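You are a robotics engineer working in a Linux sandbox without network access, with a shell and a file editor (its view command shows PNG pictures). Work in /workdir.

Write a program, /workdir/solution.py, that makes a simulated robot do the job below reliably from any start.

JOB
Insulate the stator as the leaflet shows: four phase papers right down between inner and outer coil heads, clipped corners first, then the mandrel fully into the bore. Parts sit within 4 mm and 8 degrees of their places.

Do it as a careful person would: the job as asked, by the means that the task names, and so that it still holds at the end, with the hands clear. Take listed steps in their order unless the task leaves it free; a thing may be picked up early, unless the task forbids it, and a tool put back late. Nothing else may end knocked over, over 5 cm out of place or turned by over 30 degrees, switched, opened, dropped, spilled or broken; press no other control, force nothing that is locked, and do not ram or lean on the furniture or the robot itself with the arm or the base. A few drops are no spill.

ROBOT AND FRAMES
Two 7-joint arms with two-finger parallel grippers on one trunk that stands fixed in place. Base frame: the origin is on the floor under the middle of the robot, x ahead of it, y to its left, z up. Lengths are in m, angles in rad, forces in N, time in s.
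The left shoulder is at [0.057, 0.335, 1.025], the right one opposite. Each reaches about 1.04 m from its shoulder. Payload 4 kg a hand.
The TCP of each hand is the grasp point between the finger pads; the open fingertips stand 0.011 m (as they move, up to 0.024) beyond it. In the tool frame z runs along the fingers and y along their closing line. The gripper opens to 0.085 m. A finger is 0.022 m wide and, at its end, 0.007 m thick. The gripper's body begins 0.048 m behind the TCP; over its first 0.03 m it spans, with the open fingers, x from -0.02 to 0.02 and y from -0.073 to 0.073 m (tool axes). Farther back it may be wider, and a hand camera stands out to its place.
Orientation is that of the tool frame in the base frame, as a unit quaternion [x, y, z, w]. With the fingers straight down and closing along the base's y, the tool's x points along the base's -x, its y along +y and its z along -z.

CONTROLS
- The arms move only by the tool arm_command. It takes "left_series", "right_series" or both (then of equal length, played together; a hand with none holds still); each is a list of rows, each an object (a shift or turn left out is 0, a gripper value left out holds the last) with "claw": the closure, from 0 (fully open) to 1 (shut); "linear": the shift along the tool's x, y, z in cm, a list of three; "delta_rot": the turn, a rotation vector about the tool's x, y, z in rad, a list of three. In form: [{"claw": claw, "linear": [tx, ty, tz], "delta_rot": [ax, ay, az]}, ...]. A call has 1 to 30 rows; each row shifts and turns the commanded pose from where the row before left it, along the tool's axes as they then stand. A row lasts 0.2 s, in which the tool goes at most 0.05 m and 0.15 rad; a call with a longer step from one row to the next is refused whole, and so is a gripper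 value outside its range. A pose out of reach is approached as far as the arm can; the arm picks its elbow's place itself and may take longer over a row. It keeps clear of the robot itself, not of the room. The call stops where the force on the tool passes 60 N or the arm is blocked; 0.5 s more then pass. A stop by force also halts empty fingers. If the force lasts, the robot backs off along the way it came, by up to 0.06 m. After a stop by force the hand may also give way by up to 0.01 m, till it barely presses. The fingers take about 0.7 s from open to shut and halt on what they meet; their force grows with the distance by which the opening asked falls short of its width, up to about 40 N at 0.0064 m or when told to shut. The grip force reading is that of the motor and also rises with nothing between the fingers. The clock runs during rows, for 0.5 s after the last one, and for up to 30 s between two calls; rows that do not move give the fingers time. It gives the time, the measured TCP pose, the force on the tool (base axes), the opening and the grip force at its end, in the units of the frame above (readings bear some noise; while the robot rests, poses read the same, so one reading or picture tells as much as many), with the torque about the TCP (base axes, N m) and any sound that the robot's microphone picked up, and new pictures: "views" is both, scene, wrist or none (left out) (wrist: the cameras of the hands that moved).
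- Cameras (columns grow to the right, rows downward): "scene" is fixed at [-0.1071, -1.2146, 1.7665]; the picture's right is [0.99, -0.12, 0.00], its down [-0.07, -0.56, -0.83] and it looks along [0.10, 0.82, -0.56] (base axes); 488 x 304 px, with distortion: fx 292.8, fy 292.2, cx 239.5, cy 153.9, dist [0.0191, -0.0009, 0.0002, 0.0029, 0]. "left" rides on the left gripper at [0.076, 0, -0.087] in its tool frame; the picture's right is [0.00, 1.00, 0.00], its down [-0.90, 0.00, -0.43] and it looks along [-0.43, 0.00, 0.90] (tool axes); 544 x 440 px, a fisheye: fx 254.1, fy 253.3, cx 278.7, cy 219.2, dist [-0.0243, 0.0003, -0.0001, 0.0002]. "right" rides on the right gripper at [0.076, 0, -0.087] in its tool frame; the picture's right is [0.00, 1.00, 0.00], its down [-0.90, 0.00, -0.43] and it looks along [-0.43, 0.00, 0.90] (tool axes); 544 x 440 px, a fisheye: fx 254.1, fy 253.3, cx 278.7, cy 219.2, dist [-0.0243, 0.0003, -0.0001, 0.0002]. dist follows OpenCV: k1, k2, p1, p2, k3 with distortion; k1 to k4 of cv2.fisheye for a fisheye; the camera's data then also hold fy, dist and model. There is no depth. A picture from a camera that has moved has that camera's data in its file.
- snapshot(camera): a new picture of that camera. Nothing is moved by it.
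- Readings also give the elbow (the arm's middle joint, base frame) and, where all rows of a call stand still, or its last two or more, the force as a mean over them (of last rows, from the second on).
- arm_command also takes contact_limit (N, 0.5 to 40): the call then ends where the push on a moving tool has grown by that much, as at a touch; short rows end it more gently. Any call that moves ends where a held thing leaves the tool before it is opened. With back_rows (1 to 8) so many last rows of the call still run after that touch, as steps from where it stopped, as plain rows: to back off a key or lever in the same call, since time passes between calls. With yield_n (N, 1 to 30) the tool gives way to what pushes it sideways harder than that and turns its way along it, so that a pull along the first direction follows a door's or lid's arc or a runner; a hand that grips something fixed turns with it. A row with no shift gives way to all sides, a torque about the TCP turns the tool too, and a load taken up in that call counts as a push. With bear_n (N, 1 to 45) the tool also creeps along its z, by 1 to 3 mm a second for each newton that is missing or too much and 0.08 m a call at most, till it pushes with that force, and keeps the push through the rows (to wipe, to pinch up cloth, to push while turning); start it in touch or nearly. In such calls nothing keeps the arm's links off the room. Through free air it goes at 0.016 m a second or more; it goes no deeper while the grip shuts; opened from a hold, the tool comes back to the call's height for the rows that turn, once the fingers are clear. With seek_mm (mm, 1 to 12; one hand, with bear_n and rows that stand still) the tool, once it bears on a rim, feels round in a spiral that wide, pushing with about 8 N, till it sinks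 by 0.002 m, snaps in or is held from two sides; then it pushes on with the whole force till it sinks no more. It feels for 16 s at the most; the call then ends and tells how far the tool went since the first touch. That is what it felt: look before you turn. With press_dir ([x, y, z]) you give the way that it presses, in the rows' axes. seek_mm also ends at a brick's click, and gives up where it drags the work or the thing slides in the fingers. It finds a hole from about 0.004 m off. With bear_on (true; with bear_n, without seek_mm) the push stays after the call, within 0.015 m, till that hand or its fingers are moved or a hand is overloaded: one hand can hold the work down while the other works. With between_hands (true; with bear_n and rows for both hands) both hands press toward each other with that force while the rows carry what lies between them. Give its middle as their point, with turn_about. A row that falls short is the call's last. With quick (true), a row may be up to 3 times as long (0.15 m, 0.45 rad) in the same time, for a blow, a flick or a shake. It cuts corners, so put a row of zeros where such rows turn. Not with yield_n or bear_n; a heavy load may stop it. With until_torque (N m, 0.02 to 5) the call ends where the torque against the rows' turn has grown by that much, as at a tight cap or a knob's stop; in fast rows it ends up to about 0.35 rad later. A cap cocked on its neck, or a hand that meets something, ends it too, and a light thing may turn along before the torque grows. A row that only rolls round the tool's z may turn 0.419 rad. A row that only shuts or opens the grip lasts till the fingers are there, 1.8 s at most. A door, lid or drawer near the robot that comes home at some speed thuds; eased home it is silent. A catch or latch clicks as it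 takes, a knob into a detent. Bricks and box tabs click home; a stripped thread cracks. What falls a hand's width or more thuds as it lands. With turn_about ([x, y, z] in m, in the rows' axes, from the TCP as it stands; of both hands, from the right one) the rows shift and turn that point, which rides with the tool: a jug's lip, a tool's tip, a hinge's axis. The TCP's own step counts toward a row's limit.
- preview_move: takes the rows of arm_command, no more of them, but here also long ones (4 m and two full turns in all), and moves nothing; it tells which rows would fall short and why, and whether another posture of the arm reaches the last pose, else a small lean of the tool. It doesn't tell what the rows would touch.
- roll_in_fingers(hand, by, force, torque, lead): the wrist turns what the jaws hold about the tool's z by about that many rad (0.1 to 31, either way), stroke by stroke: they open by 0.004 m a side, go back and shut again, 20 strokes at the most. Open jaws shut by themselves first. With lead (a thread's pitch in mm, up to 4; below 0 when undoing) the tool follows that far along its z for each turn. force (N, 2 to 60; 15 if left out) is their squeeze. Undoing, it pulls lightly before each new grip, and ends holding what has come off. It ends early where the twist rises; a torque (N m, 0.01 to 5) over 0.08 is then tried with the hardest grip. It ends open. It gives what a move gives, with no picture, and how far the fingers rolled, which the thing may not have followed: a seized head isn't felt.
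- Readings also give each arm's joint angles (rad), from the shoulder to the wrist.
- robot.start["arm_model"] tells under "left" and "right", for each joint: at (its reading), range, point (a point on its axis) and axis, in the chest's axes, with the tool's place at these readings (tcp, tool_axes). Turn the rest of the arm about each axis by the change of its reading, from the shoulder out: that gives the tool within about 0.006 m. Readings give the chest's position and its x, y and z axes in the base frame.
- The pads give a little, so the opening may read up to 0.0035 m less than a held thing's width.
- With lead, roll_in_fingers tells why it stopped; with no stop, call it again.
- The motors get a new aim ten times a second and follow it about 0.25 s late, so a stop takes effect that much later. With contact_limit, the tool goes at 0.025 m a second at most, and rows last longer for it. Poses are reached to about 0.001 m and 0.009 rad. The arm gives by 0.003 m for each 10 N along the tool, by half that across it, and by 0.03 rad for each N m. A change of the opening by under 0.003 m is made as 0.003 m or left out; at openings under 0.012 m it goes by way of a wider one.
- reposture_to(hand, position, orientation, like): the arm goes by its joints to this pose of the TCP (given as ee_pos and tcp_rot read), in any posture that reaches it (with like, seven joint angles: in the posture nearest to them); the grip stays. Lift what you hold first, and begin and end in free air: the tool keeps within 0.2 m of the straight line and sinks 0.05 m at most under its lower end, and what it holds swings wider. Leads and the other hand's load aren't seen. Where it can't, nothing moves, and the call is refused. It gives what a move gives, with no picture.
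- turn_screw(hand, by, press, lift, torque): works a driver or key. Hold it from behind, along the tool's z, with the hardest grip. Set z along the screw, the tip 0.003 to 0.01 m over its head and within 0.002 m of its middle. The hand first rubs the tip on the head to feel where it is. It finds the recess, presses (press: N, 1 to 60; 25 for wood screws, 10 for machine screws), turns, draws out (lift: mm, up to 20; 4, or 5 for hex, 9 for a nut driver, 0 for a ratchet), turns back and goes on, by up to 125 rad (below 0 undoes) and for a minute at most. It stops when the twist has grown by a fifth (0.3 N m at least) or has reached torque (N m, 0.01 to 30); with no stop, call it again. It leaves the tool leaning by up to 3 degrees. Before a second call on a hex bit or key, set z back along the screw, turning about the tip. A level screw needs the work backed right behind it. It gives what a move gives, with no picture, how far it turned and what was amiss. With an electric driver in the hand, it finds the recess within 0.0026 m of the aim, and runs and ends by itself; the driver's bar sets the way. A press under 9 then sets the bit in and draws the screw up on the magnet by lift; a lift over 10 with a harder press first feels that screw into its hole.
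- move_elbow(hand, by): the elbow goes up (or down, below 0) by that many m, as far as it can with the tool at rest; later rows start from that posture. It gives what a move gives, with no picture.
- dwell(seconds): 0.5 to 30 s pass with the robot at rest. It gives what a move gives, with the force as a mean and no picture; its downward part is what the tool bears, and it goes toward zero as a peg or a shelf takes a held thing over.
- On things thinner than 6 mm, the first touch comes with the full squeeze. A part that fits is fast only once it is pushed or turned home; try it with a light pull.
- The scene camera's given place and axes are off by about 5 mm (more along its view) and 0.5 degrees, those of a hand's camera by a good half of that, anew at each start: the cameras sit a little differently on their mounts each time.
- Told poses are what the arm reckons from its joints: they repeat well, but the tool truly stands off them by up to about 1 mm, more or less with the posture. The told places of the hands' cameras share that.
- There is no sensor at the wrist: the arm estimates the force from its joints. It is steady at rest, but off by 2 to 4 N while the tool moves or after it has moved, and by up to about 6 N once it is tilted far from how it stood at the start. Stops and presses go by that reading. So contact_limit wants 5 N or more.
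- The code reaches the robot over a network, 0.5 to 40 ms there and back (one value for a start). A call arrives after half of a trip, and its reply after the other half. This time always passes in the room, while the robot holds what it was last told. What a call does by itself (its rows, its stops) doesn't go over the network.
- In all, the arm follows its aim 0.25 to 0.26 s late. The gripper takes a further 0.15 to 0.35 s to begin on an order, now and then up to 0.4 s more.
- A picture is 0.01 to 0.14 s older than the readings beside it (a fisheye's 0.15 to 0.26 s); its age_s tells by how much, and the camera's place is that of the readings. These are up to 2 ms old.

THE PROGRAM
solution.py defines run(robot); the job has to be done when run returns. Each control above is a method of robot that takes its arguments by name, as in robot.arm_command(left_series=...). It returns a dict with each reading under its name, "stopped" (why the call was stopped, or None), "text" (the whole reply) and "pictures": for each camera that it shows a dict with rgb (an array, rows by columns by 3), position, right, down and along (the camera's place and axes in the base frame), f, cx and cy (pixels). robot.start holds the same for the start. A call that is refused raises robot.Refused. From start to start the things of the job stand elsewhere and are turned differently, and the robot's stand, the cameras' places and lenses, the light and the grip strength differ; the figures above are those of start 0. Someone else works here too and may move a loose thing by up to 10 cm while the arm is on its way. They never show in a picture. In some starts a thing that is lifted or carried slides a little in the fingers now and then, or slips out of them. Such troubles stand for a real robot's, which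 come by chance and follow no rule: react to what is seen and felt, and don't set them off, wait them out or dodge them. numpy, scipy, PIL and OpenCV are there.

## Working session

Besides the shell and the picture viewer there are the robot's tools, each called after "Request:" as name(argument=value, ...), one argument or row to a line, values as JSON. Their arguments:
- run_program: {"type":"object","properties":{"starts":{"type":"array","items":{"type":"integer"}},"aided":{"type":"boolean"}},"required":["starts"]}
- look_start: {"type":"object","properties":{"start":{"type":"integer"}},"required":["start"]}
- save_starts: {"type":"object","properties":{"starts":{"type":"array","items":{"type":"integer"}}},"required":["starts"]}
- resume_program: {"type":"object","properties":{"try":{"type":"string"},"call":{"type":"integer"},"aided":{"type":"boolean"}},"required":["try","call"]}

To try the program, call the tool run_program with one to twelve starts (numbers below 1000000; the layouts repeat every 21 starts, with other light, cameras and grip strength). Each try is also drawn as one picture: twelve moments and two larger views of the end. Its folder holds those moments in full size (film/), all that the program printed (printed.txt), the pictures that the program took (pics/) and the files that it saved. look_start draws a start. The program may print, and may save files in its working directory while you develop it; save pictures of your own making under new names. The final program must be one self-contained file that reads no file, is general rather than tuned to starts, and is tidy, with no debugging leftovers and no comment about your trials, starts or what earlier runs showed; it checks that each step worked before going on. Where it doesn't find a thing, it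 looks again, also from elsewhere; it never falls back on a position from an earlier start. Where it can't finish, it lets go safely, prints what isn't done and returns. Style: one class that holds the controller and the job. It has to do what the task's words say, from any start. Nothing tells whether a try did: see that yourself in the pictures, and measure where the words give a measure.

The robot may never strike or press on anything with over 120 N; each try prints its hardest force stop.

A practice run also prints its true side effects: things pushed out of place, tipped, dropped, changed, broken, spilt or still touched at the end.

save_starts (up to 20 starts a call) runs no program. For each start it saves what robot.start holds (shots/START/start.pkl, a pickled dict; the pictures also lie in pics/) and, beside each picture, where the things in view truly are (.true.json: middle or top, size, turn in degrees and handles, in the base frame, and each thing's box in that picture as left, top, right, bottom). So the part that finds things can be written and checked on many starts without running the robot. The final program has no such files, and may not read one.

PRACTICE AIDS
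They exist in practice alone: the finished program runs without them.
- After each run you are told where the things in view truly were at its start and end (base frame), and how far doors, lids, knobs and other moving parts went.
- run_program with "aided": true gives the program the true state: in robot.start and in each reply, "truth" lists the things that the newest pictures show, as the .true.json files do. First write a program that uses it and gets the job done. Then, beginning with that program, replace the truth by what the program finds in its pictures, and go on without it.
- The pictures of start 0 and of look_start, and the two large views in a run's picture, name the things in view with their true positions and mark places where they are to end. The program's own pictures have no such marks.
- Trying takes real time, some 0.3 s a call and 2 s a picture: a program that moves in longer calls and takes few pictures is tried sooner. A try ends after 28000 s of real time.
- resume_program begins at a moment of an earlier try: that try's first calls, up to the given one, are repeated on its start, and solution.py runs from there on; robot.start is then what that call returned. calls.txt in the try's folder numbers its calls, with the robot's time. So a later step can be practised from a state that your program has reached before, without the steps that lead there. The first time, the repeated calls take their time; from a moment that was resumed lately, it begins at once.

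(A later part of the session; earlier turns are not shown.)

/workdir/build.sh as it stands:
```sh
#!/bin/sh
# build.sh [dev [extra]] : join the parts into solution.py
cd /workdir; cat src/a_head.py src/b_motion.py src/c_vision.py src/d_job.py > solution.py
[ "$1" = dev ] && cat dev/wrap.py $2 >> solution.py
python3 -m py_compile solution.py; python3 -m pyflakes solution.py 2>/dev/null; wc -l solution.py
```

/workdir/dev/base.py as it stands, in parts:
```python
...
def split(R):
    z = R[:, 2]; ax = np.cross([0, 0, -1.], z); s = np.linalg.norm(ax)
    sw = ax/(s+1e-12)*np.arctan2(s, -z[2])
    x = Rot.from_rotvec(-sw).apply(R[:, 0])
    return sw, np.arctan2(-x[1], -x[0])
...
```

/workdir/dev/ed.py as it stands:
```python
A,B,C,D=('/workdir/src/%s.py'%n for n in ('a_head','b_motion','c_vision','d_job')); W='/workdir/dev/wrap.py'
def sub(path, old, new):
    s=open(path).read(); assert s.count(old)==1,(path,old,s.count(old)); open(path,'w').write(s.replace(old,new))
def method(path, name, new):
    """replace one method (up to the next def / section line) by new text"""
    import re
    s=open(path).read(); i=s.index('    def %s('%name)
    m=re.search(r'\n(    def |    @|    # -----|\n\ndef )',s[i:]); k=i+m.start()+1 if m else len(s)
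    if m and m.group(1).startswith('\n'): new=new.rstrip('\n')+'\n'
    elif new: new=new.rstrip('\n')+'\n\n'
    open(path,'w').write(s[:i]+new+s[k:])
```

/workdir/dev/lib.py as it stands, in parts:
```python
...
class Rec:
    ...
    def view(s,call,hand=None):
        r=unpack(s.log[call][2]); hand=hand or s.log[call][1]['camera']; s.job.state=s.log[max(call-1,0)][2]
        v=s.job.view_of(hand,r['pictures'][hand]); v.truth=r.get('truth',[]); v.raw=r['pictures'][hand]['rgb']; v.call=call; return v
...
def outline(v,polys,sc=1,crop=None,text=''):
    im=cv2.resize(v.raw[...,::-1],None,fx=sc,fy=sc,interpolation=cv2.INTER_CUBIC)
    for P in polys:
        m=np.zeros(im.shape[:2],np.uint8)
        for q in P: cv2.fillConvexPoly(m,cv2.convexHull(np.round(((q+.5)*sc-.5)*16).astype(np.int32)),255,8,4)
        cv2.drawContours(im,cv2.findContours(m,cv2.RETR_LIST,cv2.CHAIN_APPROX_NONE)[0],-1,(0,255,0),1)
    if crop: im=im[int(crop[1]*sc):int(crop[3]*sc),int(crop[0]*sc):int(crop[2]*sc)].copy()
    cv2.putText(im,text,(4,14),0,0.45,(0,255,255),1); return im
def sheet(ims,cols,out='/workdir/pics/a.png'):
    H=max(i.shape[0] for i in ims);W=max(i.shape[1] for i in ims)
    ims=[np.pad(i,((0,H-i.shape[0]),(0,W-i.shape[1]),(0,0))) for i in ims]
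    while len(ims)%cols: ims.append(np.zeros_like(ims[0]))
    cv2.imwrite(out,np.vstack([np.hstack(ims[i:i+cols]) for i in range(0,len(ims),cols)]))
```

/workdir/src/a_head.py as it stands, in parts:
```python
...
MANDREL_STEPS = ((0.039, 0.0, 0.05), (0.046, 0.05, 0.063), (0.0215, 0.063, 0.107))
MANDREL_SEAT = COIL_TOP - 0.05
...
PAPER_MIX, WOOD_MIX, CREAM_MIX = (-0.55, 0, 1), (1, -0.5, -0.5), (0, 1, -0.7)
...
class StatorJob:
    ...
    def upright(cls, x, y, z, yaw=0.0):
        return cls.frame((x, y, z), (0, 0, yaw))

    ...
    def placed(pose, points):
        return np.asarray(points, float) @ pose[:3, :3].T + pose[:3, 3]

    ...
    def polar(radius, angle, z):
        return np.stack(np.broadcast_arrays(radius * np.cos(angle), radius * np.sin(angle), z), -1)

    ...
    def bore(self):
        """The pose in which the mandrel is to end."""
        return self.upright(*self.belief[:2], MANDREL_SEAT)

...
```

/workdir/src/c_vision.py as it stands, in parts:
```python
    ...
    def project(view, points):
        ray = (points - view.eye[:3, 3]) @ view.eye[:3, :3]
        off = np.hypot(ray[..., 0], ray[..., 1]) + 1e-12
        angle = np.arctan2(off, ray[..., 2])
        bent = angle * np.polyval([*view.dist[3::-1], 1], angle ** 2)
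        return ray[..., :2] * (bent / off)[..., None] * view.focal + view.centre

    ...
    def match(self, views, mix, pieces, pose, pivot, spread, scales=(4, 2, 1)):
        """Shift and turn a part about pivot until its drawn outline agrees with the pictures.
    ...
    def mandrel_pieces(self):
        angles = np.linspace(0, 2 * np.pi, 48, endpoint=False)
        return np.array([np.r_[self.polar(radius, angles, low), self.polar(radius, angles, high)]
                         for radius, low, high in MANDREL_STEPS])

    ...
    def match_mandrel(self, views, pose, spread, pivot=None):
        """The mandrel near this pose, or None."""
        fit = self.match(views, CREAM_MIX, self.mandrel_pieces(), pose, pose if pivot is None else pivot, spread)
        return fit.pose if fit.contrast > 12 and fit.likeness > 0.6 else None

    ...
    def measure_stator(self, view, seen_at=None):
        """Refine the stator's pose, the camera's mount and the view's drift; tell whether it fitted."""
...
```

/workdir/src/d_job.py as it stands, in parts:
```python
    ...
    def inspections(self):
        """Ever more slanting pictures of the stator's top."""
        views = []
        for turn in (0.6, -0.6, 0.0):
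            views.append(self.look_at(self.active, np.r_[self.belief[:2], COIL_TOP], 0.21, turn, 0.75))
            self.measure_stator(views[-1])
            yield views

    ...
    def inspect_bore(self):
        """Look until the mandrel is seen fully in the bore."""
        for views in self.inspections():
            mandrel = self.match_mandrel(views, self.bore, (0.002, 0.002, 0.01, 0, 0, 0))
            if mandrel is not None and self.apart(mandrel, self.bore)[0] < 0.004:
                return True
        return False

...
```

View /workdir/pics/a.png

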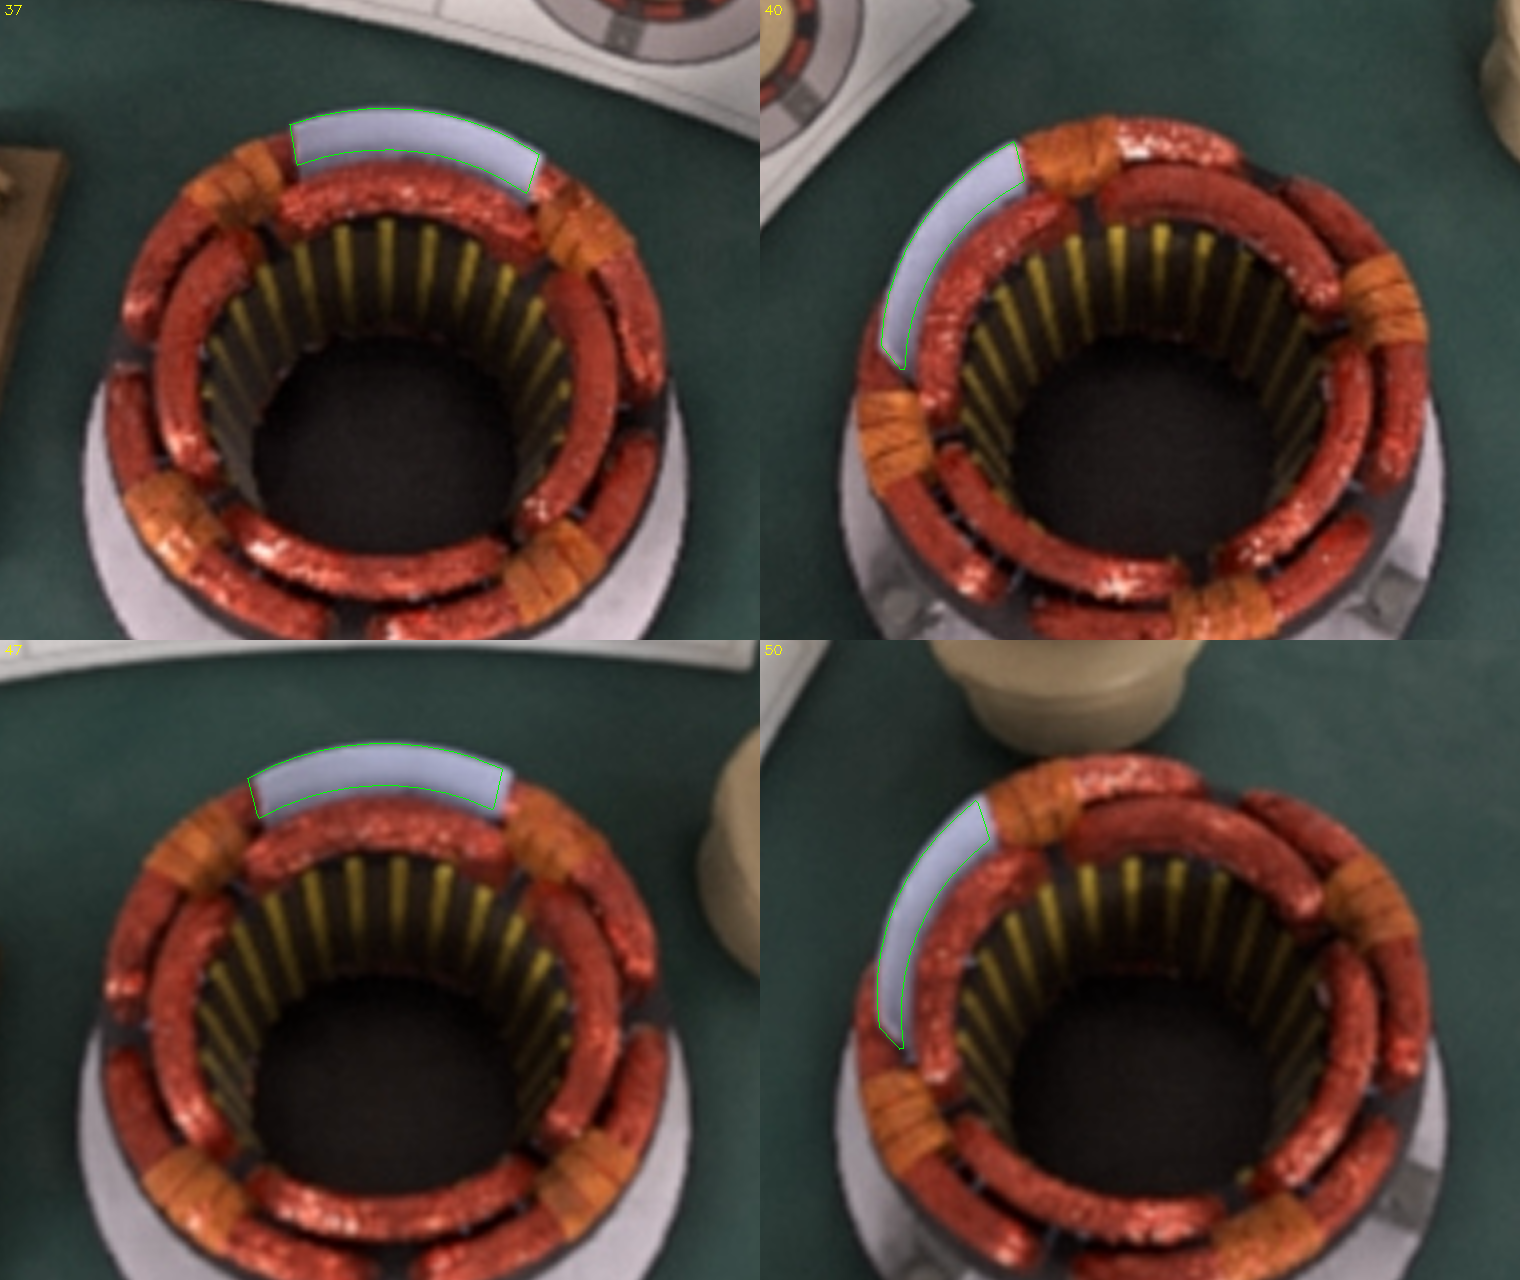

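```bash
cd /workdir && cat > dev/t11.py <<'E'
import sys; sys.path.insert(0,'/workdir/dev')
from lib import *
ims=[]
for name,calls in (('020_start43',(136,139)),):
    r=Rec(name); j=r.job
    for c in calls:
        v=r.view(c); ctr=j.project(v,np.r_[j.belief[:2],0.88]).astype(int)
        P=j.project(v,j.placed(j.bore,j.mandrel_pieces()))
        ims.append(outline(v,[P[1:2],P[2:]],4,(ctr[0]-95,max(ctr[1]-100,0),ctr[0]+95,ctr[1]+90),str(c)))
        print([t for t in v.truth if 'mandrel' in t['name']])
sheet(ims,2)
E
python3 dev/t11.py
```

```text
[{'name': 'short stepped mandrel', 'centre': [0.67, -0.119, 0.869], 'size': [0.092, 0.092, 0.107], 'yaw': -60.0, 'tilt': 0, 'foot_top_z': [0.816, 0.923]}]
[{'name': 'short stepped mandrel', 'centre': [0.67, -0.119, 0.869], 'size': [0.092, 0.092, 0.107], 'yaw': -60.0, 'tilt': 0, 'foot_top_z': [0.816, 0.923]}]
```

View /workdir/pics/a.png

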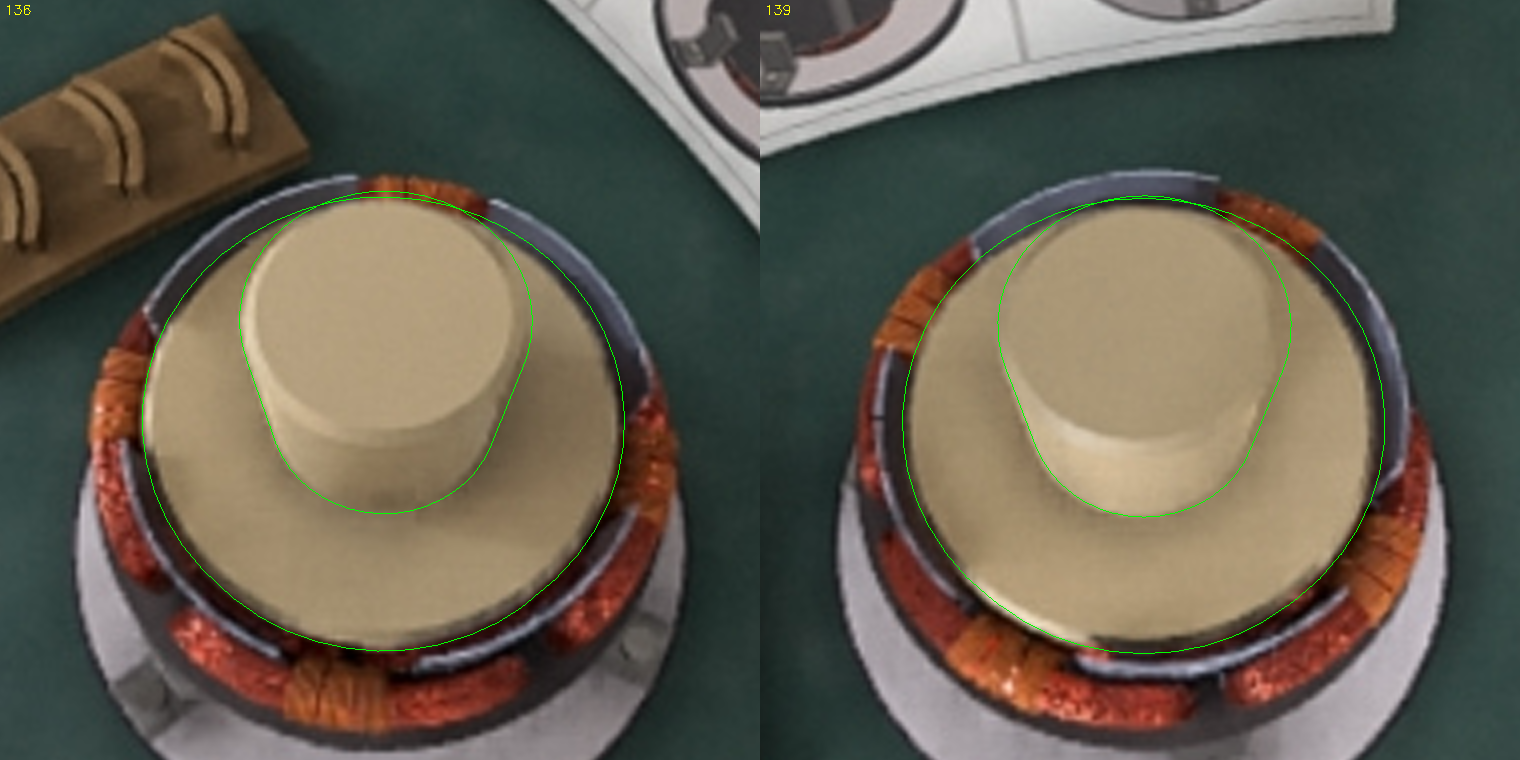

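```bash
cd /workdir && cat > dev/t12.py <<'E'
import sys; sys.path.insert(0,'/workdir/dev')
from lib import *
def pieces(j,dr,dz):
    a=np.linspace(0,2*np.pi,48,endpoint=False)
    return np.array([np.r_[j.polar(r-dr,a,lo+dz),j.polar(r-dr,a,hi-dz)] for r,lo,hi in MANDREL_STEPS])
cases=[]
for name in ('020_start40','020_start41','020_start43'):
    r=Rec(name); j=r.job; L=open(r.dir+'/log.txt').read().splitlines()
    j.firmness=np.diag(np.r_[0.001,0.001,0.01,np.tile([0.001]*3+[0.002]*3,2)]**-2.)
    n=[int(l.split()[0]) for l in L if 'inspect failed bore' in l][-1]
    vs=[r.view(c) for c in (n-6,n-3,n)]
    for v in vs: j.measure_stator(v)
    hold=r.view(max(c for c in r.shots if c<n-6)); cases.append((j,vs,hold))
for dr,dz in ((0,0),(0.0007,0.0005),(0.001,0.001),(0.0013,0.001)):
    out=[]
    for j,vs,hold in cases:
        for views in (vs[:1],vs[:2]):
            f=j.match(views,CREAM_MIX,pieces(j,dr,dz),j.bore,j.bore,(0.0005,0.0005,0.01,0,0,0)); out.append('%.1f/%.2f'%((f.pose-j.bore)[2,3]*1000,f.likeness))
        T=[t for t in hold.truth if 'mandrel' in t['name']][0]['centre']; p=j.upright(T[0],T[1],T[2]-0.0535)
        f=j.match([hold],CREAM_MIX,pieces(j,dr,dz),p,hold.tool,(0.003,0.0005,0.003,0.005,0.015,0)); out.append('held%s/%.2f'%(((f.pose-p)[:3,3]*1000).round(1),f.likeness))
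    print(dr,dz,*out)
E
python3 dev/t12.py
```

```text
0 0 -7.5/0.81 -6.3/0.75 held[ 1.7 -0.7 -3.5]/0.87 -7.0/0.89 -5.7/0.78 held[-1.8  0.  -2.5]/0.85 -6.5/0.88 -5.8/0.81 held[-0.4 -1.6 -2.6]/0.90
0.0007 0.0005 -4.4/0.82 -3.6/0.82 held[ 2.2 -0.9 -0.9]/0.87 -3.6/0.90 -3.0/0.85 held[-1.2  0.4 -0. ]/0.85 -3.2/0.89 -3.1/0.85 held[ 0.4 -1.3 -0.3]/0.90
0.001 0.001 -2.6/0.83 -2.2/0.84 held[ 2.5 -1.1  0.4]/0.87 -1.8/0.90 -1.5/0.86 held[-0.7  0.7  1.2]/0.85 -1.5/0.89 -1.7/0.85 held[ 1.  -1.1  0.9]/0.90
0.0013 0.001 -1.5/0.83 -1.2/0.84 held[ 2.7 -1.2  1.3]/0.87 -0.6/0.90 -0.6/0.87 held[-0.6  0.8  2.1]/0.85 -0.3/0.89 -0.7/0.85 held[ 1.2 -0.9  1.7]/0.90
```

```bash
cd /workdir && python3 - <<'E'
import sys; sys.path.insert(0,'dev')
from ed import *
method(C,'mandrel_pieces','''    def mandrel_pieces(self):
        """The mandrel as convex pieces, less the chamfers that hardly show."""
        angles = np.linspace(0, 2 * np.pi, 48, endpoint=False)
        return np.array([np.concatenate([self.polar(radius - 0.001, angles, z) for z in (low, high - 0.001)])
                         for radius, low, high in MANDREL_STEPS])
''')
method(D,'inspect_bore','''    def inspect_bore(self):
        """Look until the mandrel is seen fully in the bore."""
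        for views in self.inspections():
            mandrel = self.match_mandrel(views, self.bore, (0.0005, 0.0005, 0.01, 0, 0, 0))
            if mandrel is not None and mandrel[2, 3] < MANDREL_SEAT + 0.002:
                return True
        return False
''')
E
./build.sh dev
```

```text
1052 solution.py
```

Request:
run_program(
  starts=[44,45,46,47,48,49,50,51,52,53,54,55],
  aided=true,
)

```text
start 44: the program ran to its end; ended at 269 s after 160 calls; force stops 0; side effects: none; picture: runs/021_start44/film.png
truly, at the start (base frame, m): curved phase paper middle [0.496, 0.19, 0.77], turned -12.0 degrees; curved phase paper middle [0.536, 0.182, 0.77], turned -12.0 degrees; curved phase paper middle [0.575, 0.173, 0.77], turned -12.0 degrees; curved phase paper middle [0.614, 0.165, 0.77], turned -12.0 degrees; short stepped mandrel middle [0.712, -0.226, 0.793], turned -76.0 degrees; phase paper holder middle [0.553, 0.178, 0.752], turned -12.0 degrees; cream terminal board middle [0.56, 0.38, 0.751], turned -10.0 degrees; brown spares mailer right inner wall middle [0.55, 0.498, 0.741], turned to 0.0 degrees (shut 90.0, open 0.0); brown spares mailer right wall top middle [0.55, 0.53, 0.741], turned to 0.0 degrees (shut 90.0, open 0.0); brown spares mailer right front ear middle [0.466, 0.57, 0.741], turned to -0.0 degrees (shut 90.0, open 0.0); brown spares mailer right outer wall middle [0.55, 0.562, 0.741], turned to -0.0 degrees (shut 90.0, open 0.0)
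truly, at the end (base frame, m): curved phase paper middle [0.622, -0.024, 0.864], turned 87.0 degrees; curved phase paper middle [0.62, -0.117, 0.864], turned -90.0 degrees; curved phase paper middle [0.667, -0.071, 0.864], turned -2.0 degrees; curved phase paper middle [0.574, -0.07, 0.864], turned 179.0 degrees; short stepped mandrel middle [0.619, -0.071, 0.869], turned -57.0 degrees; ball bearing middle [0.51, -0.54, 0.744], turned -90.0 degrees; brown spares mailer right front ear middle [0.466, 0.57, 0.741], turned to -0.0 degrees (shut 90.0, open 0.0); brown spares mailer right inner wall middle [0.55, 0.498, 0.741], turned to 0.0 degrees (shut 90.0, open 0.0); cream terminal board middle [0.56, 0.38, 0.751], turned -10.0 degrees; brown spares mailer right wall top middle [0.55, 0.53, 0.741], turned to 0.0 degrees (shut 90.0, open 0.0); ball bearing middle [0.51, -0.61, 0.744], turned -90.0 degrees; brown spares mailer right outer wall middle [0.55, 0.562, 0.741], turned to -0.0 degrees (shut 90.0, open 0.0); brass spacer middle [0.6, -0.53, 0.744], turned -90.0 degrees
truly, parts that move: brown spares mailer right inner wall turns from 90 (shut) to 0 (open) degrees: 0 at the start, 0 to 0 on the way, 0 at the end; brown spares mailer right wall top turns from 90 (shut) to 0 (open) degrees: 0 at the start, 0 to 0 on the way, 0 at the end; brown spares mailer right front ear turns from 90 (shut) to 0 (open) degrees: -0 at the start, -0 to -0 on the way, -0 at the end; brown spares mailer right outer wall turns from 90 (shut) to 0 (open) degrees: -0 at the start, -0 to -0 on the way, -0 at the end; brown spares mailer right back ear turns from 90 (shut) to 0 (open) degrees: 0 at the start, 0 to 0 on the way, 0 at the end; brown spares mailer right lid wing turns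 from 90 (shut) to 0 (open) degrees: 0 at the start, 0 to 0 on the way, 0 at the end
ERR [2.0, 1.3, 0.9, 2.3] 2.4 todo [] time 269.0 calls 161

start 45: the program ran to its end; ended at 229 s after 127 calls; force stops 0; side effects: none; picture: runs/021_start45/film.png
truly, at the start (base frame, m): curved phase paper middle [0.624, 0.16, 0.77], turned 29.0 degrees; curved phase paper middle [0.659, 0.18, 0.77], turned 29.0 degrees; curved phase paper middle [0.694, 0.199, 0.77], turned 29.0 degrees; curved phase paper middle [0.728, 0.219, 0.77], turned 29.0 degrees; short stepped mandrel middle [0.543, -0.249, 0.793], turned -105.0 degrees; cream terminal board middle [0.61, 0.38, 0.751], turned -10.0 degrees; brown spares mailer right inner wall middle [0.6, 0.498, 0.741], turned to 0.0 degrees (shut 90.0, open 0.0); phase paper holder middle [0.675, 0.189, 0.752], turned 29.0 degrees
truly, at the end (base frame, m): curved phase paper middle [0.563, 0.011, 0.744], turned 124.0 degrees; curved phase paper middle [0.67, -0.117, 0.864], turned -90.0 degrees; curved phase paper middle [0.624, -0.07, 0.864], turned 179.0 degrees; curved phase paper middle [0.717, -0.071, 0.864], turned 0.0 degrees; short stepped mandrel middle [0.543, -0.249, 0.793], turned -105.0 degrees; brown spares mailer right front ear middle [0.516, 0.57, 0.741], turned to -0.0 degrees (shut 90.0, open 0.0); ball bearing middle [0.56, -0.54, 0.744], turned -90.0 degrees; cream terminal board middle [0.61, 0.38, 0.751], turned -10.0 degrees; brown spares mailer right inner wall middle [0.6, 0.498, 0.741], turned to 0.0 degrees (shut 90.0, open 0.0); brown spares mailer right wall top middle [0.6, 0.53, 0.741], turned to 0.0 degrees (shut 90.0, open 0.0); ball bearing middle [0.56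, -0.61, 0.744], turned -90.0 degrees; brown spares mailer right outer wall middle [0.6, 0.562, 0.741], turned to -0.0 degrees (shut 90.0, open 0.0)
truly, parts that move: brown spares mailer right inner wall turns from 90 (shut) to 0 (open) degrees: 0 at the start, 0 to 0 on the way, 0 at the end; brown spares mailer right front ear turns from 90 (shut) to 0 (open) degrees: -0 at the start, -0 to -0 on the way, -0 at the end; brown spares mailer right wall top turns from 90 (shut) to 0 (open) degrees: 0 at the start, 0 to 0 on the way, 0 at the end; brown spares mailer right outer wall turns from 90 (shut) to 0 (open) degrees: -0 at the start, -0 to -0 on the way, -0 at the end; brown spares mailer right back ear turns from 90 (shut) to 0 (open) degrees: 0 at the start, 0 to 0 on the way, 0 at the end; brown spares mailer right lid wing turns from 90 (shut) to 0 (open) degrees: 0 at the start, 0 to 0 on the way, 0 at the end
Stopped: no paper was found in the holder. Not done: left, mandrel.
ERR [1.7, 0.9, 1.5, 65.1] 232.1 todo ['left', 'mandrel'] time 228.8 calls 128

start 46: the program ran to its end; ended at 236 s after 125 calls; force stops 0; side effects: none; picture: runs/021_start46/film.png
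truly, at the start (base frame, m): curved phase paper middle [0.538, 0.212, 0.77], turned 11.0 degrees; curved phase paper middle [0.578, 0.219, 0.77], turned 11.0 degrees; curved phase paper middle [0.617, 0.227, 0.77], turned 11.0 degrees; curved phase paper middle [0.656, 0.234, 0.77], turned 11.0 degrees; short stepped mandrel middle [0.747, -0.201, 0.793], turned -173.0 degrees; phase paper holder middle [0.596, 0.223, 0.752], turned 11.0 degrees
truly, at the end (base frame, m): curved phase paper middle [0.721, 0.076, 0.864], turned 91.0 degrees; curved phase paper middle [0.721, -0.018, 0.864], turned -89.0 degrees; curved phase paper middle [0.673, 0.03, 0.864], turned 180.0 degrees; curved phase paper middle [0.768, 0.029, 0.864], turned 0.0 degrees; short stepped mandrel middle [0.719, 0.03, 0.869], turned 177.0 degrees; ball bearing middle [0.61, -0.44, 0.744], turned -90.0 degrees; ball bearing middle [0.61, -0.51, 0.744], turned -90.0 degrees; preload washer middle [0.61, -0.59, 0.759], turned -90.0 degrees
truly, parts that move: brown spares mailer right inner wall turns from 90 (shut) to 0 (open) degrees: 0 at the start, 0 to 0 on the way, 0 at the end; brown spares mailer right wall top turns from 90 (shut) to 0 (open) degrees: 0 at the start, 0 to 0 on the way, 0 at the end; brown spares mailer right outer wall turns from 90 (shut) to 0 (open) degrees: -0 at the start, -0 to -0 on the way, -0 at the end; brown spares mailer right back ear turns from 90 (shut) to 0 (open) degrees: 0 at the start, 0 to 0 on the way, 0 at the end; brown spares mailer right front ear turns from 90 (shut) to 0 (open) degrees: -0 at the start, -0 to -0 on the way, -0 at the end
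ERR [1.6, 1.5, 0.7, 1.1] 1.5 todo [] time 235.6 calls 126

start 47: the program ran to its end; ended at 223 s after 129 calls; force stops 0; side effects: none; picture: runs/021_start47/film.png
truly, at the start (base frame, m): curved phase paper middle [0.514, 0.231, 0.77], turned -15.0 degrees; curved phase paper middle [0.553, 0.221, 0.77], turned -15.0 degrees; curved phase paper middle [0.591, 0.211, 0.77], turned -15.0 degrees; curved phase paper middle [0.63, 0.2, 0.77], turned -15.0 degrees; short stepped mandrel middle [0.552, -0.197, 0.793], turned -60.0 degrees; phase paper holder middle [0.57, 0.216, 0.752], turned -15.0 degrees; cream terminal board middle [0.61, 0.48, 0.751], turned -10.0 degrees
truly, at the end (base frame, m): curved phase paper middle [0.669, -0.016, 0.864], turned -91.0 degrees; curved phase paper middle [0.624, 0.029, 0.864], turned 180.0 degrees; curved phase paper middle [0.717, 0.026, 0.864], turned -2.0 degrees; curved phase paper middle [0.669, 0.076, 0.864], turned 90.0 degrees; short stepped mandrel middle [0.669, 0.03, 0.869], turned -41.0 degrees; ball bearing middle [0.56, -0.44, 0.744], turned -90.0 degrees; ball bearing middle [0.56, -0.51, 0.744], turned -90.0 degrees; preload washer middle [0.56, -0.59, 0.759], turned -90.0 degrees; cream terminal board middle [0.61, 0.48, 0.751], turned -10.0 degrees; washer rest middle [0.56, -0.59, 0.749], turned -90.0 degrees
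truly, parts that move: brown spares mailer right inner wall turns from 90 (shut) to 0 (open) degrees: 0 at the start, 0 to 0 on the way, 0 at the end; brown spares mailer right wall top turns from 90 (shut) to 0 (open) degrees: 0 at the start, 0 to 0 on the way, 0 at the end; brown spares mailer right outer wall turns from 90 (shut) to 0 (open) degrees: -0 at the start, -0 to -0 on the way, -0 at the end; brown spares mailer right front ear turns from 90 (shut) to 0 (open) degrees: -0 at the start, -0 to -0 on the way, -0 at the end
ERR [4.5, 1.3, 1.6, 1.7] 1.4 todo [] time 223.0 calls 130

start 48: the program ran to its end; ended at 336 s after 206 calls; force stops 0; side effects: none; picture: runs/021_start48/film.png
truly, at the start (base frame, m): curved phase paper middle [0.583, 0.192, 0.77], turned 16.0 degrees; curved phase paper middle [0.622, 0.202, 0.77], turned 16.0 degrees; curved phase paper middle [0.66, 0.213, 0.77], turned 16.0 degrees; curved phase paper middle [0.699, 0.224, 0.77], turned 16.0 degrees; short stepped mandrel middle [0.657, -0.152, 0.793], turned -78.0 degrees
truly, at the end (base frame, m): curved phase paper middle [0.623, 0.032, 0.864], turned 180.0 degrees; curved phase paper middle [0.716, 0.031, 0.864], turned 2.0 degrees; curved phase paper middle [0.67, 0.076, 0.864], turned 91.0 degrees; curved phase paper middle [0.67, -0.016, 0.864], turned -90.0 degrees; short stepped mandrel middle [0.67, 0.03, 0.869], turned -99.0 degrees; ball bearing middle [0.56, -0.44, 0.744], turned -90.0 degrees; ball bearing middle [0.56, -0.51, 0.744], turned -90.0 degrees; preload washer middle [0.56, -0.59, 0.759], turned -90.0 degrees; cream terminal board middle [0.61, 0.48, 0.751], turned -10.0 degrees; washer rest middle [0.56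, -0.59, 0.749], turned -90.0 degrees
truly, parts that move: brown spares mailer right inner wall turns from 90 (shut) to 0 (open) degrees: 0 at the start, 0 to 0 on the way, 0 at the end; brown spares mailer right wall top turns from 90 (shut) to 0 (open) degrees: 0 at the start, 0 to 0 on the way, 0 at the end
ERR [2.4, 2.0, 3.2, 0.6] 1.4 todo [] time 335.6 calls 207

start 49: the program ran to its end; ended at 224 s after 125 calls; force stops 0; side effects: none; picture: runs/021_start49/film.png
truly, at the start (base frame, m): curved phase paper middle [0.5, 0.022, 0.77], turned 19.0 degrees; curved phase paper middle [0.538, 0.035, 0.77], turned 19.0 degrees; curved phase paper middle [0.575, 0.048, 0.77], turned 19.0 degrees; curved phase paper middle [0.613, 0.061, 0.77], turned 19.0 degrees; short stepped mandrel middle [0.558, -0.345, 0.793], turned -78.0 degrees; phase paper holder middle [0.555, 0.041, 0.752], turned 19.0 degrees; cream terminal board middle [0.61, 0.33, 0.751], turned -10.0 degrees
truly, at the end (base frame, m): curved phase paper middle [0.716, -0.121, 0.864], turned 0.0 degrees; curved phase paper middle [0.623, -0.121, 0.864], turned -179.0 degrees; curved phase paper middle [0.67, -0.073, 0.864], turned 91.0 degrees; curved phase paper middle [0.67, -0.166, 0.864], turned -89.0 degrees; short stepped mandrel middle [0.67, -0.119, 0.869], turned -69.0 degrees; brown spares mailer right front ear middle [0.516, 0.52, 0.741], turned to -0.0 degrees (shut 90.0, open 0.0); brown spares mailer right inner wall middle [0.6, 0.448, 0.741], turned to 0.0 degrees (shut 90.0, open 0.0); brown spares mailer right wall top middle [0.6, 0.48, 0.741], turned to 0.0 degrees (shut 90.0, open 0.0); ball bearing middle [0.56, -0.59, 0.744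], turned -90.0 degrees; brown spares mailer front wall middle [0.515, 0.63, 0.741], turned to 0.0 degrees (shut 90.0, open 0.0); brown spares mailer right outer wall middle [0.6, 0.512, 0.741], turned to -0.0 degrees (shut 90.0, open 0.0)
truly, parts that move: brown spares mailer right front ear turns from 90 (shut) to 0 (open) degrees: -0 at the start, -0 to -0 on the way, -0 at the end; brown spares mailer right inner wall turns from 90 (shut) to 0 (open) degrees: 0 at the start, 0 to 0 on the way, 0 at the end; brown spares mailer right wall top turns from 90 (shut) to 0 (open) degrees: 0 at the start, 0 to 0 on the way, 0 at the end; brown spares mailer right outer wall turns from 90 (shut) to 0 (open) degrees: -0 at the start, -0 to -0 on the way, -0 at the end; brown spares mailer front wall turns from 90 (shut) to 0 (open) degrees: 0 at the start, 0 to 0 on the way, 0 at the end
ERR [1.2, 1.5, 0.8, 1.2] 1.9 todo [] time 224.5 calls 126

start 50: the program ran to its end; ended at 161 s after 114 calls; force stops 0; side effects: none; picture: runs/021_start50/film.png
truly, at the start (base frame, m): curved phase paper middle [0.565, 0.206, 0.77], turned -5.0 degrees; curved phase paper middle [0.604, 0.202, 0.77], turned -5.0 degrees; curved phase paper middle [0.644, 0.199, 0.77], turned -5.0 degrees; curved phase paper middle [0.684, 0.195, 0.77], turned -5.0 degrees; short stepped mandrel middle [0.726, -0.175, 0.793], turned -63.0 degrees; phase paper holder middle [0.623, 0.201, 0.752], turned -5.0 degrees
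truly, at the end (base frame, m): curved phase paper middle [0.562, 0.208, 0.77], turned -2.0 degrees; curved phase paper middle [0.602, 0.202, 0.77], turned -5.0 degrees; curved phase paper middle [0.716, 0.03, 0.864], turned 1.0 degrees; curved phase paper middle [0.681, 0.196, 0.77], turned -5.0 degrees; short stepped mandrel middle [0.726, -0.175, 0.793], turned -63.0 degrees; ball bearing middle [0.56, -0.44, 0.744], turned -90.0 degrees; ball bearing middle [0.56, -0.51, 0.744], turned -90.0 degrees; preload washer middle [0.56, -0.59, 0.759], turned -90.0 degrees; washer rest middle [0.56, -0.59, 0.749], turned -90.0 degrees; cream terminal board middle [0.61, 0.48, 0.751], turned -10.0 degrees
truly, parts that move: brown spares mailer right inner wall turns from 90 (shut) to 0 (open) degrees: 0 at the start, 0 to 0 on the way, 0 at the end; brown spares mailer right wall top turns from 90 (shut) to 0 (open) degrees: 0 at the start, 0 to 0 on the way, 0 at the end
Stopped: the paper does not go into the right gap. Not done: right, near, left, mandrel.
ERR [0.9, 66.1, 92.8, 65.1] 225.2 todo ['right', 'near', 'left', 'mandrel'] time 161.4 calls 115

start 51: the program ran to its end; ended at 215 s after 123 calls; force stops 0; side effects: none; picture: runs/021_start51/film.png
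truly, at the start (base frame, m): curved phase paper middle [0.497, -0.005, 0.77], turned 22.0 degrees; curved phase paper middle [0.534, 0.01, 0.77], turned 22.0 degrees; curved phase paper middle [0.571, 0.025, 0.77], turned 22.0 degrees; curved phase paper middle [0.608, 0.04, 0.77], turned 22.0 degrees; short stepped mandrel middle [0.762, -0.345, 0.793], turned -96.0 degrees; phase paper holder middle [0.551, 0.017, 0.752], turned 22.0 degrees; cream terminal board middle [0.61, 0.33, 0.751], turned -10.0 degrees
truly, at the end (base frame, m): curved phase paper middle [0.716, -0.122, 0.864], turned -1.0 degrees; curved phase paper middle [0.67, -0.167, 0.864], turned -90.0 degrees; curved phase paper middle [0.623, -0.119, 0.864], turned 180.0 degrees; curved phase paper middle [0.671, -0.073, 0.864], turned 90.0 degrees; short stepped mandrel middle [0.671, -0.12, 0.869], turned -77.0 degrees; brown spares mailer right front ear middle [0.516, 0.52, 0.741], turned to -0.0 degrees (shut 90.0, open 0.0); brown spares mailer right inner wall middle [0.6, 0.448, 0.741], turned to 0.0 degrees (shut 90.0, open 0.0); brown spares mailer right wall top middle [0.6, 0.48, 0.741], turned to 0.0 degrees (shut 90.0, open 0.0); brown spares mailer front wall middle [0.515, 0.63, 0.741], turned to 0.0 degrees (shut 90.0, open 0.0); brown spares mailer right outer wall middle [0.6, 0.512, 0.741], turned to -0.0 degrees (shut 90.0, open 0.0); ball bearing middle [0.56, -0.59, 0.744], turned -90.0 degrees
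truly, parts that move: brown spares mailer right front ear turns from 90 (shut) to 0 (open) degrees: -0 at the start, -0 to -0 on the way, -0 at the end; brown spares mailer right inner wall turns from 90 (shut) to 0 (open) degrees: 0 at the start, 0 to 0 on the way, 0 at the end; brown spares mailer right wall top turns from 90 (shut) to 0 (open) degrees: 0 at the start, 0 to 0 on the way, 0 at the end; brown spares mailer right outer wall turns from 90 (shut) to 0 (open) degrees: -0 at the start, -0 to -0 on the way, -0 at the end; brown spares mailer front wall turns from 90 (shut) to 0 (open) degrees: 0 at the start, 0 to 0 on the way, 0 at the end
ERR [2.4, 0.7, 0.6, 1.2] 1.3 todo [] time 215.2 calls 124

start 52: the program ran to its end; ended at 230 s after 129 calls; force stops 0; side effects: none; picture: runs/021_start52/film.png
truly, at the start (base frame, m): curved phase paper middle [0.529, 0.184, 0.77], turned -19.0 degrees; curved phase paper middle [0.567, 0.171, 0.77], turned -19.0 degrees; curved phase paper middle [0.604, 0.158, 0.77], turned -19.0 degrees; curved phase paper middle [0.642, 0.145, 0.77], turned -19.0 degrees; short stepped mandrel middle [0.768, -0.296, 0.793], turned 38.0 degrees; cream terminal board middle [0.61, 0.38, 0.751], turned -10.0 degrees; phase paper holder middle [0.584, 0.165, 0.752], turned -19.0 degrees; brown spares mailer right inner wall middle [0.6, 0.498, 0.741], turned to 0.0 degrees (shut 90.0, open 0.0); brown spares mailer right wall top middle [0.6, 0.53, 0.741], turned to 0.0 degrees (shut 90.0, open 0.0); brown spares mailer right front ear middle [0.516, 0.57, 0.741], turned to -0.0 degrees (shut 90.0, open 0.0)
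truly, at the end (base frame, m): curved phase paper middle [0.67, -0.118, 0.864], turned -90.0 degrees; curved phase paper middle [0.623, -0.07, 0.864], turned -180.0 degrees; curved phase paper middle [0.718, -0.071, 0.864], turned -1.0 degrees; curved phase paper middle [0.671, -0.023, 0.864], turned 90.0 degrees; short stepped mandrel middle [0.67, -0.069, 0.869], turned 58.0 degrees; brown spares mailer right front ear middle [0.516, 0.57, 0.741], turned to -0.0 degrees (shut 90.0, open 0.0); ball bearing middle [0.56, -0.54, 0.744], turned -90.0 degrees; brown spares mailer right inner wall middle [0.6, 0.498, 0.741], turned to 0.0 degrees (shut 90.0, open 0.0); cream terminal board middle [0.61, 0.38, 0.751], turned -10.0 degrees; brown spares mailer right wall top middle [0.6, 0.53, 0.741], turned to 0.0 degrees (shut 90.0, open 0.0); ball bearing middle [0.56, -0.61, 0.744], turned -90.0 degrees
truly, parts that move: brown spares mailer right inner wall turns from 90 (shut) to 0 (open) degrees: 0 at the start, 0 to 0 on the way, 0 at the end; brown spares mailer right wall top turns from 90 (shut) to 0 (open) degrees: 0 at the start, 0 to 0 on the way, 0 at the end; brown spares mailer right front ear turns from 90 (shut) to 0 (open) degrees: -0 at the start, -0 to -0 on the way, -0 at the end; brown spares mailer right outer wall turns from 90 (shut) to 0 (open) degrees: -0 at the start, -0 to -0 on the way, -0 at the end; brown spares mailer right back ear turns from 90 (shut) to 0 (open) degrees: 0 at the start, 0 to 0 on the way, 0 at the end; brown spares mailer right lid wing turns from 90 (shut) to 0 (open) degrees: 0 at the start, 0 to 0 on the way, 0 at the end
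ERR [1.6, 0.9, 0.6, 1.5] 1.5 todo [] time 230.4 calls 130

start 53: the program ran to its end; ended at 211 s after 117 calls; force stops 0; side effects: none; picture: runs/021_start53/film.png
truly, at the start (base frame, m): curved phase paper middle [0.576, 0.229, 0.77], turned 11.0 degrees; curved phase paper middle [0.615, 0.236, 0.77], turned 11.0 degrees; curved phase paper middle [0.654, 0.244, 0.77], turned 11.0 degrees; curved phase paper middle [0.694, 0.251, 0.77], turned 11.0 degrees; short stepped mandrel middle [0.612, -0.114, 0.793], turned -101.0 degrees; phase paper holder middle [0.633, 0.24, 0.752], turned 11.0 degrees
truly, at the end (base frame, m): curved phase paper middle [0.72, 0.032, 0.864], turned -90.0 degrees; curved phase paper middle [0.673, 0.079, 0.864], turned 180.0 degrees; curved phase paper middle [0.767, 0.081, 0.864], turned 0.0 degrees; curved phase paper middle [0.72, 0.127, 0.864], turned 90.0 degrees; short stepped mandrel middle [0.719, 0.079, 0.869], turned -81.0 degrees; preload washer middle [0.61, -0.54, 0.759], turned -90.0 degrees; ball bearing middle [0.61, -0.46, 0.744], turned -90.0 degrees; ball bearing middle [0.61, -0.39, 0.744], turned -90.0 degrees; washer rest middle [0.61, -0.54, 0.749], turned -90.0 degrees
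truly, parts that move: brown spares mailer right inner wall turns from 90 (shut) to 0 (open) degrees: 0 at the start, 0 to 0 on the way, 0 at the end; brown spares mailer right wall top turns from 90 (shut) to 0 (open) degrees: 0 at the start, 0 to 0 on the way, 0 at the end
ERR [1.4, 1.8, 1.4, 0.9] 1.4 todo [] time 210.7 calls 118

start 54: the program ran to its end; ended at 260 s after 145 calls; force stops 0; side effects: none; picture: runs/021_start54/film.png
truly, at the start (base frame, m): curved phase paper middle [0.621, 0.19, 0.77], turned 29.0 degrees; curved phase paper middle [0.656, 0.209, 0.77], turned 29.0 degrees; curved phase paper middle [0.691, 0.228, 0.77], turned 29.0 degrees; curved phase paper middle [0.726, 0.248, 0.77], turned 29.0 degrees; short stepped mandrel middle [0.709, -0.25, 0.793], turned 26.0 degrees; cream terminal board middle [0.61, 0.43, 0.751], turned -10.0 degrees; phase paper holder middle [0.672, 0.218, 0.752], turned 29.0 degrees; brown spares mailer right inner wall middle [0.6, 0.548, 0.741], turned to 0.0 degrees (shut 90.0, open 0.0)
truly, at the end (base frame, m): curved phase paper middle [0.6, 0.106, 0.744], turned 70.0 degrees; curved phase paper middle [0.669, -0.067, 0.864], turned -92.0 degrees; curved phase paper middle [0.623, -0.021, 0.864], turned 179.0 degrees; curved phase paper middle [0.717, -0.02, 0.864], turned 1.0 degrees; short stepped mandrel middle [0.709, -0.25, 0.793], turned 26.0 degrees; ball bearing middle [0.56, -0.49, 0.744], turned -90.0 degrees; ball bearing middle [0.56, -0.56, 0.744], turned -90.0 degrees; cream terminal board middle [0.61, 0.43, 0.751], turned -10.0 degrees; brown spares mailer right front ear middle [0.516, 0.62, 0.741], turned to -0.0 degrees (shut 90.0, open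 0.0); preload washer middle [0.56, -0.64, 0.759], turned -90.0 degrees; brown spares mailer right inner wall middle [0.6, 0.548, 0.741], turned to 0.0 degrees (shut 90.0, open 0.0)
truly, parts that move: brown spares mailer right inner wall turns from 90 (shut) to 0 (open) degrees: 0 at the start, 0 to 0 on the way, 0 at the end; brown spares mailer right front ear turns from 90 (shut) to 0 (open) degrees: -0 at the start, -0 to -0 on the way, -0 at the end; brown spares mailer right wall top turns from 90 (shut) to 0 (open) degrees: 0 at the start, 0 to 0 on the way, 0 at the end; brown spares mailer right outer wall turns from 90 (shut) to 0 (open) degrees: -0 at the start, -0 to -0 on the way, -0 at the end; brown spares mailer right back ear turns from 90 (shut) to 0 (open) degrees: 0 at the start, 0 to 0 on the way, 0 at the end; brown spares mailer right lid wing turns from 90 (shut) to 0 (open) degrees: 0 at the start, 0 to 0 on the way, 0 at the end
Stopped: no paper was found in the holder. Not done: left, mandrel.
ERR [1.0, 1.6, 1.8, 66.9] 246.3 todo ['left', 'mandrel'] time 259.9 calls 146

start 55: the program ran to its end; ended at 215 s after 122 calls; force stops 0; side effects: none; picture: runs/021_start55/film.png
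truly, at the start (base frame, m): curved phase paper middle [0.651, 0.266, 0.77], turned -14.0 degrees; curved phase paper middle [0.689, 0.257, 0.77], turned -14.0 degrees; curved phase paper middle [0.728, 0.247, 0.77], turned -14.0 degrees; curved phase paper middle [0.767, 0.238, 0.77], turned -14.0 degrees; short stepped mandrel middle [0.642, -0.154, 0.793], turned -105.0 degrees; phase paper holder middle [0.707, 0.252, 0.752], turned -14.0 degrees
truly, at the end (base frame, m): curved phase paper middle [0.769, 0.076, 0.864], turned 92.0 degrees; curved phase paper middle [0.724, 0.028, 0.864], turned -178.0 degrees; curved phase paper middle [0.769, -0.017, 0.864], turned -89.0 degrees; curved phase paper middle [0.817, 0.03, 0.864], turned 1.0 degrees; short stepped mandrel middle [0.77, 0.03, 0.869], turned -115.0 degrees
truly, parts that move: brown spares mailer right inner wall turns from 90 (shut) to 0 (open) degrees: 0 at the start, 0 to 0 on the way, 0 at the end; brown spares mailer right wall top turns from 90 (shut) to 0 (open) degrees: 0 at the start, 0 to 0 on the way, 0 at the end; brown spares mailer right outer wall turns from 90 (shut) to 0 (open) degrees: -0 at the start, -0 to -0 on the way, -0 at the end; brown spares mailer right back ear turns from 90 (shut) to 0 (open) degrees: 0 at the start, 0 to 0 on the way, 0 at the end; brown spares mailer right lid wing turns from 90 (shut) to 0 (open) degrees: 0 at the start, 0 to 0 on the way, 0 at the end; brown spares mailer right front ear turns from 90 (shut) to 0 (open) degrees: -0 at the start, -0 to -0 on the way, -0 at the end
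ERR [0.6, 0.8, 1.8, 0.7] 0.7 todo [] time 214.8 calls 123
```

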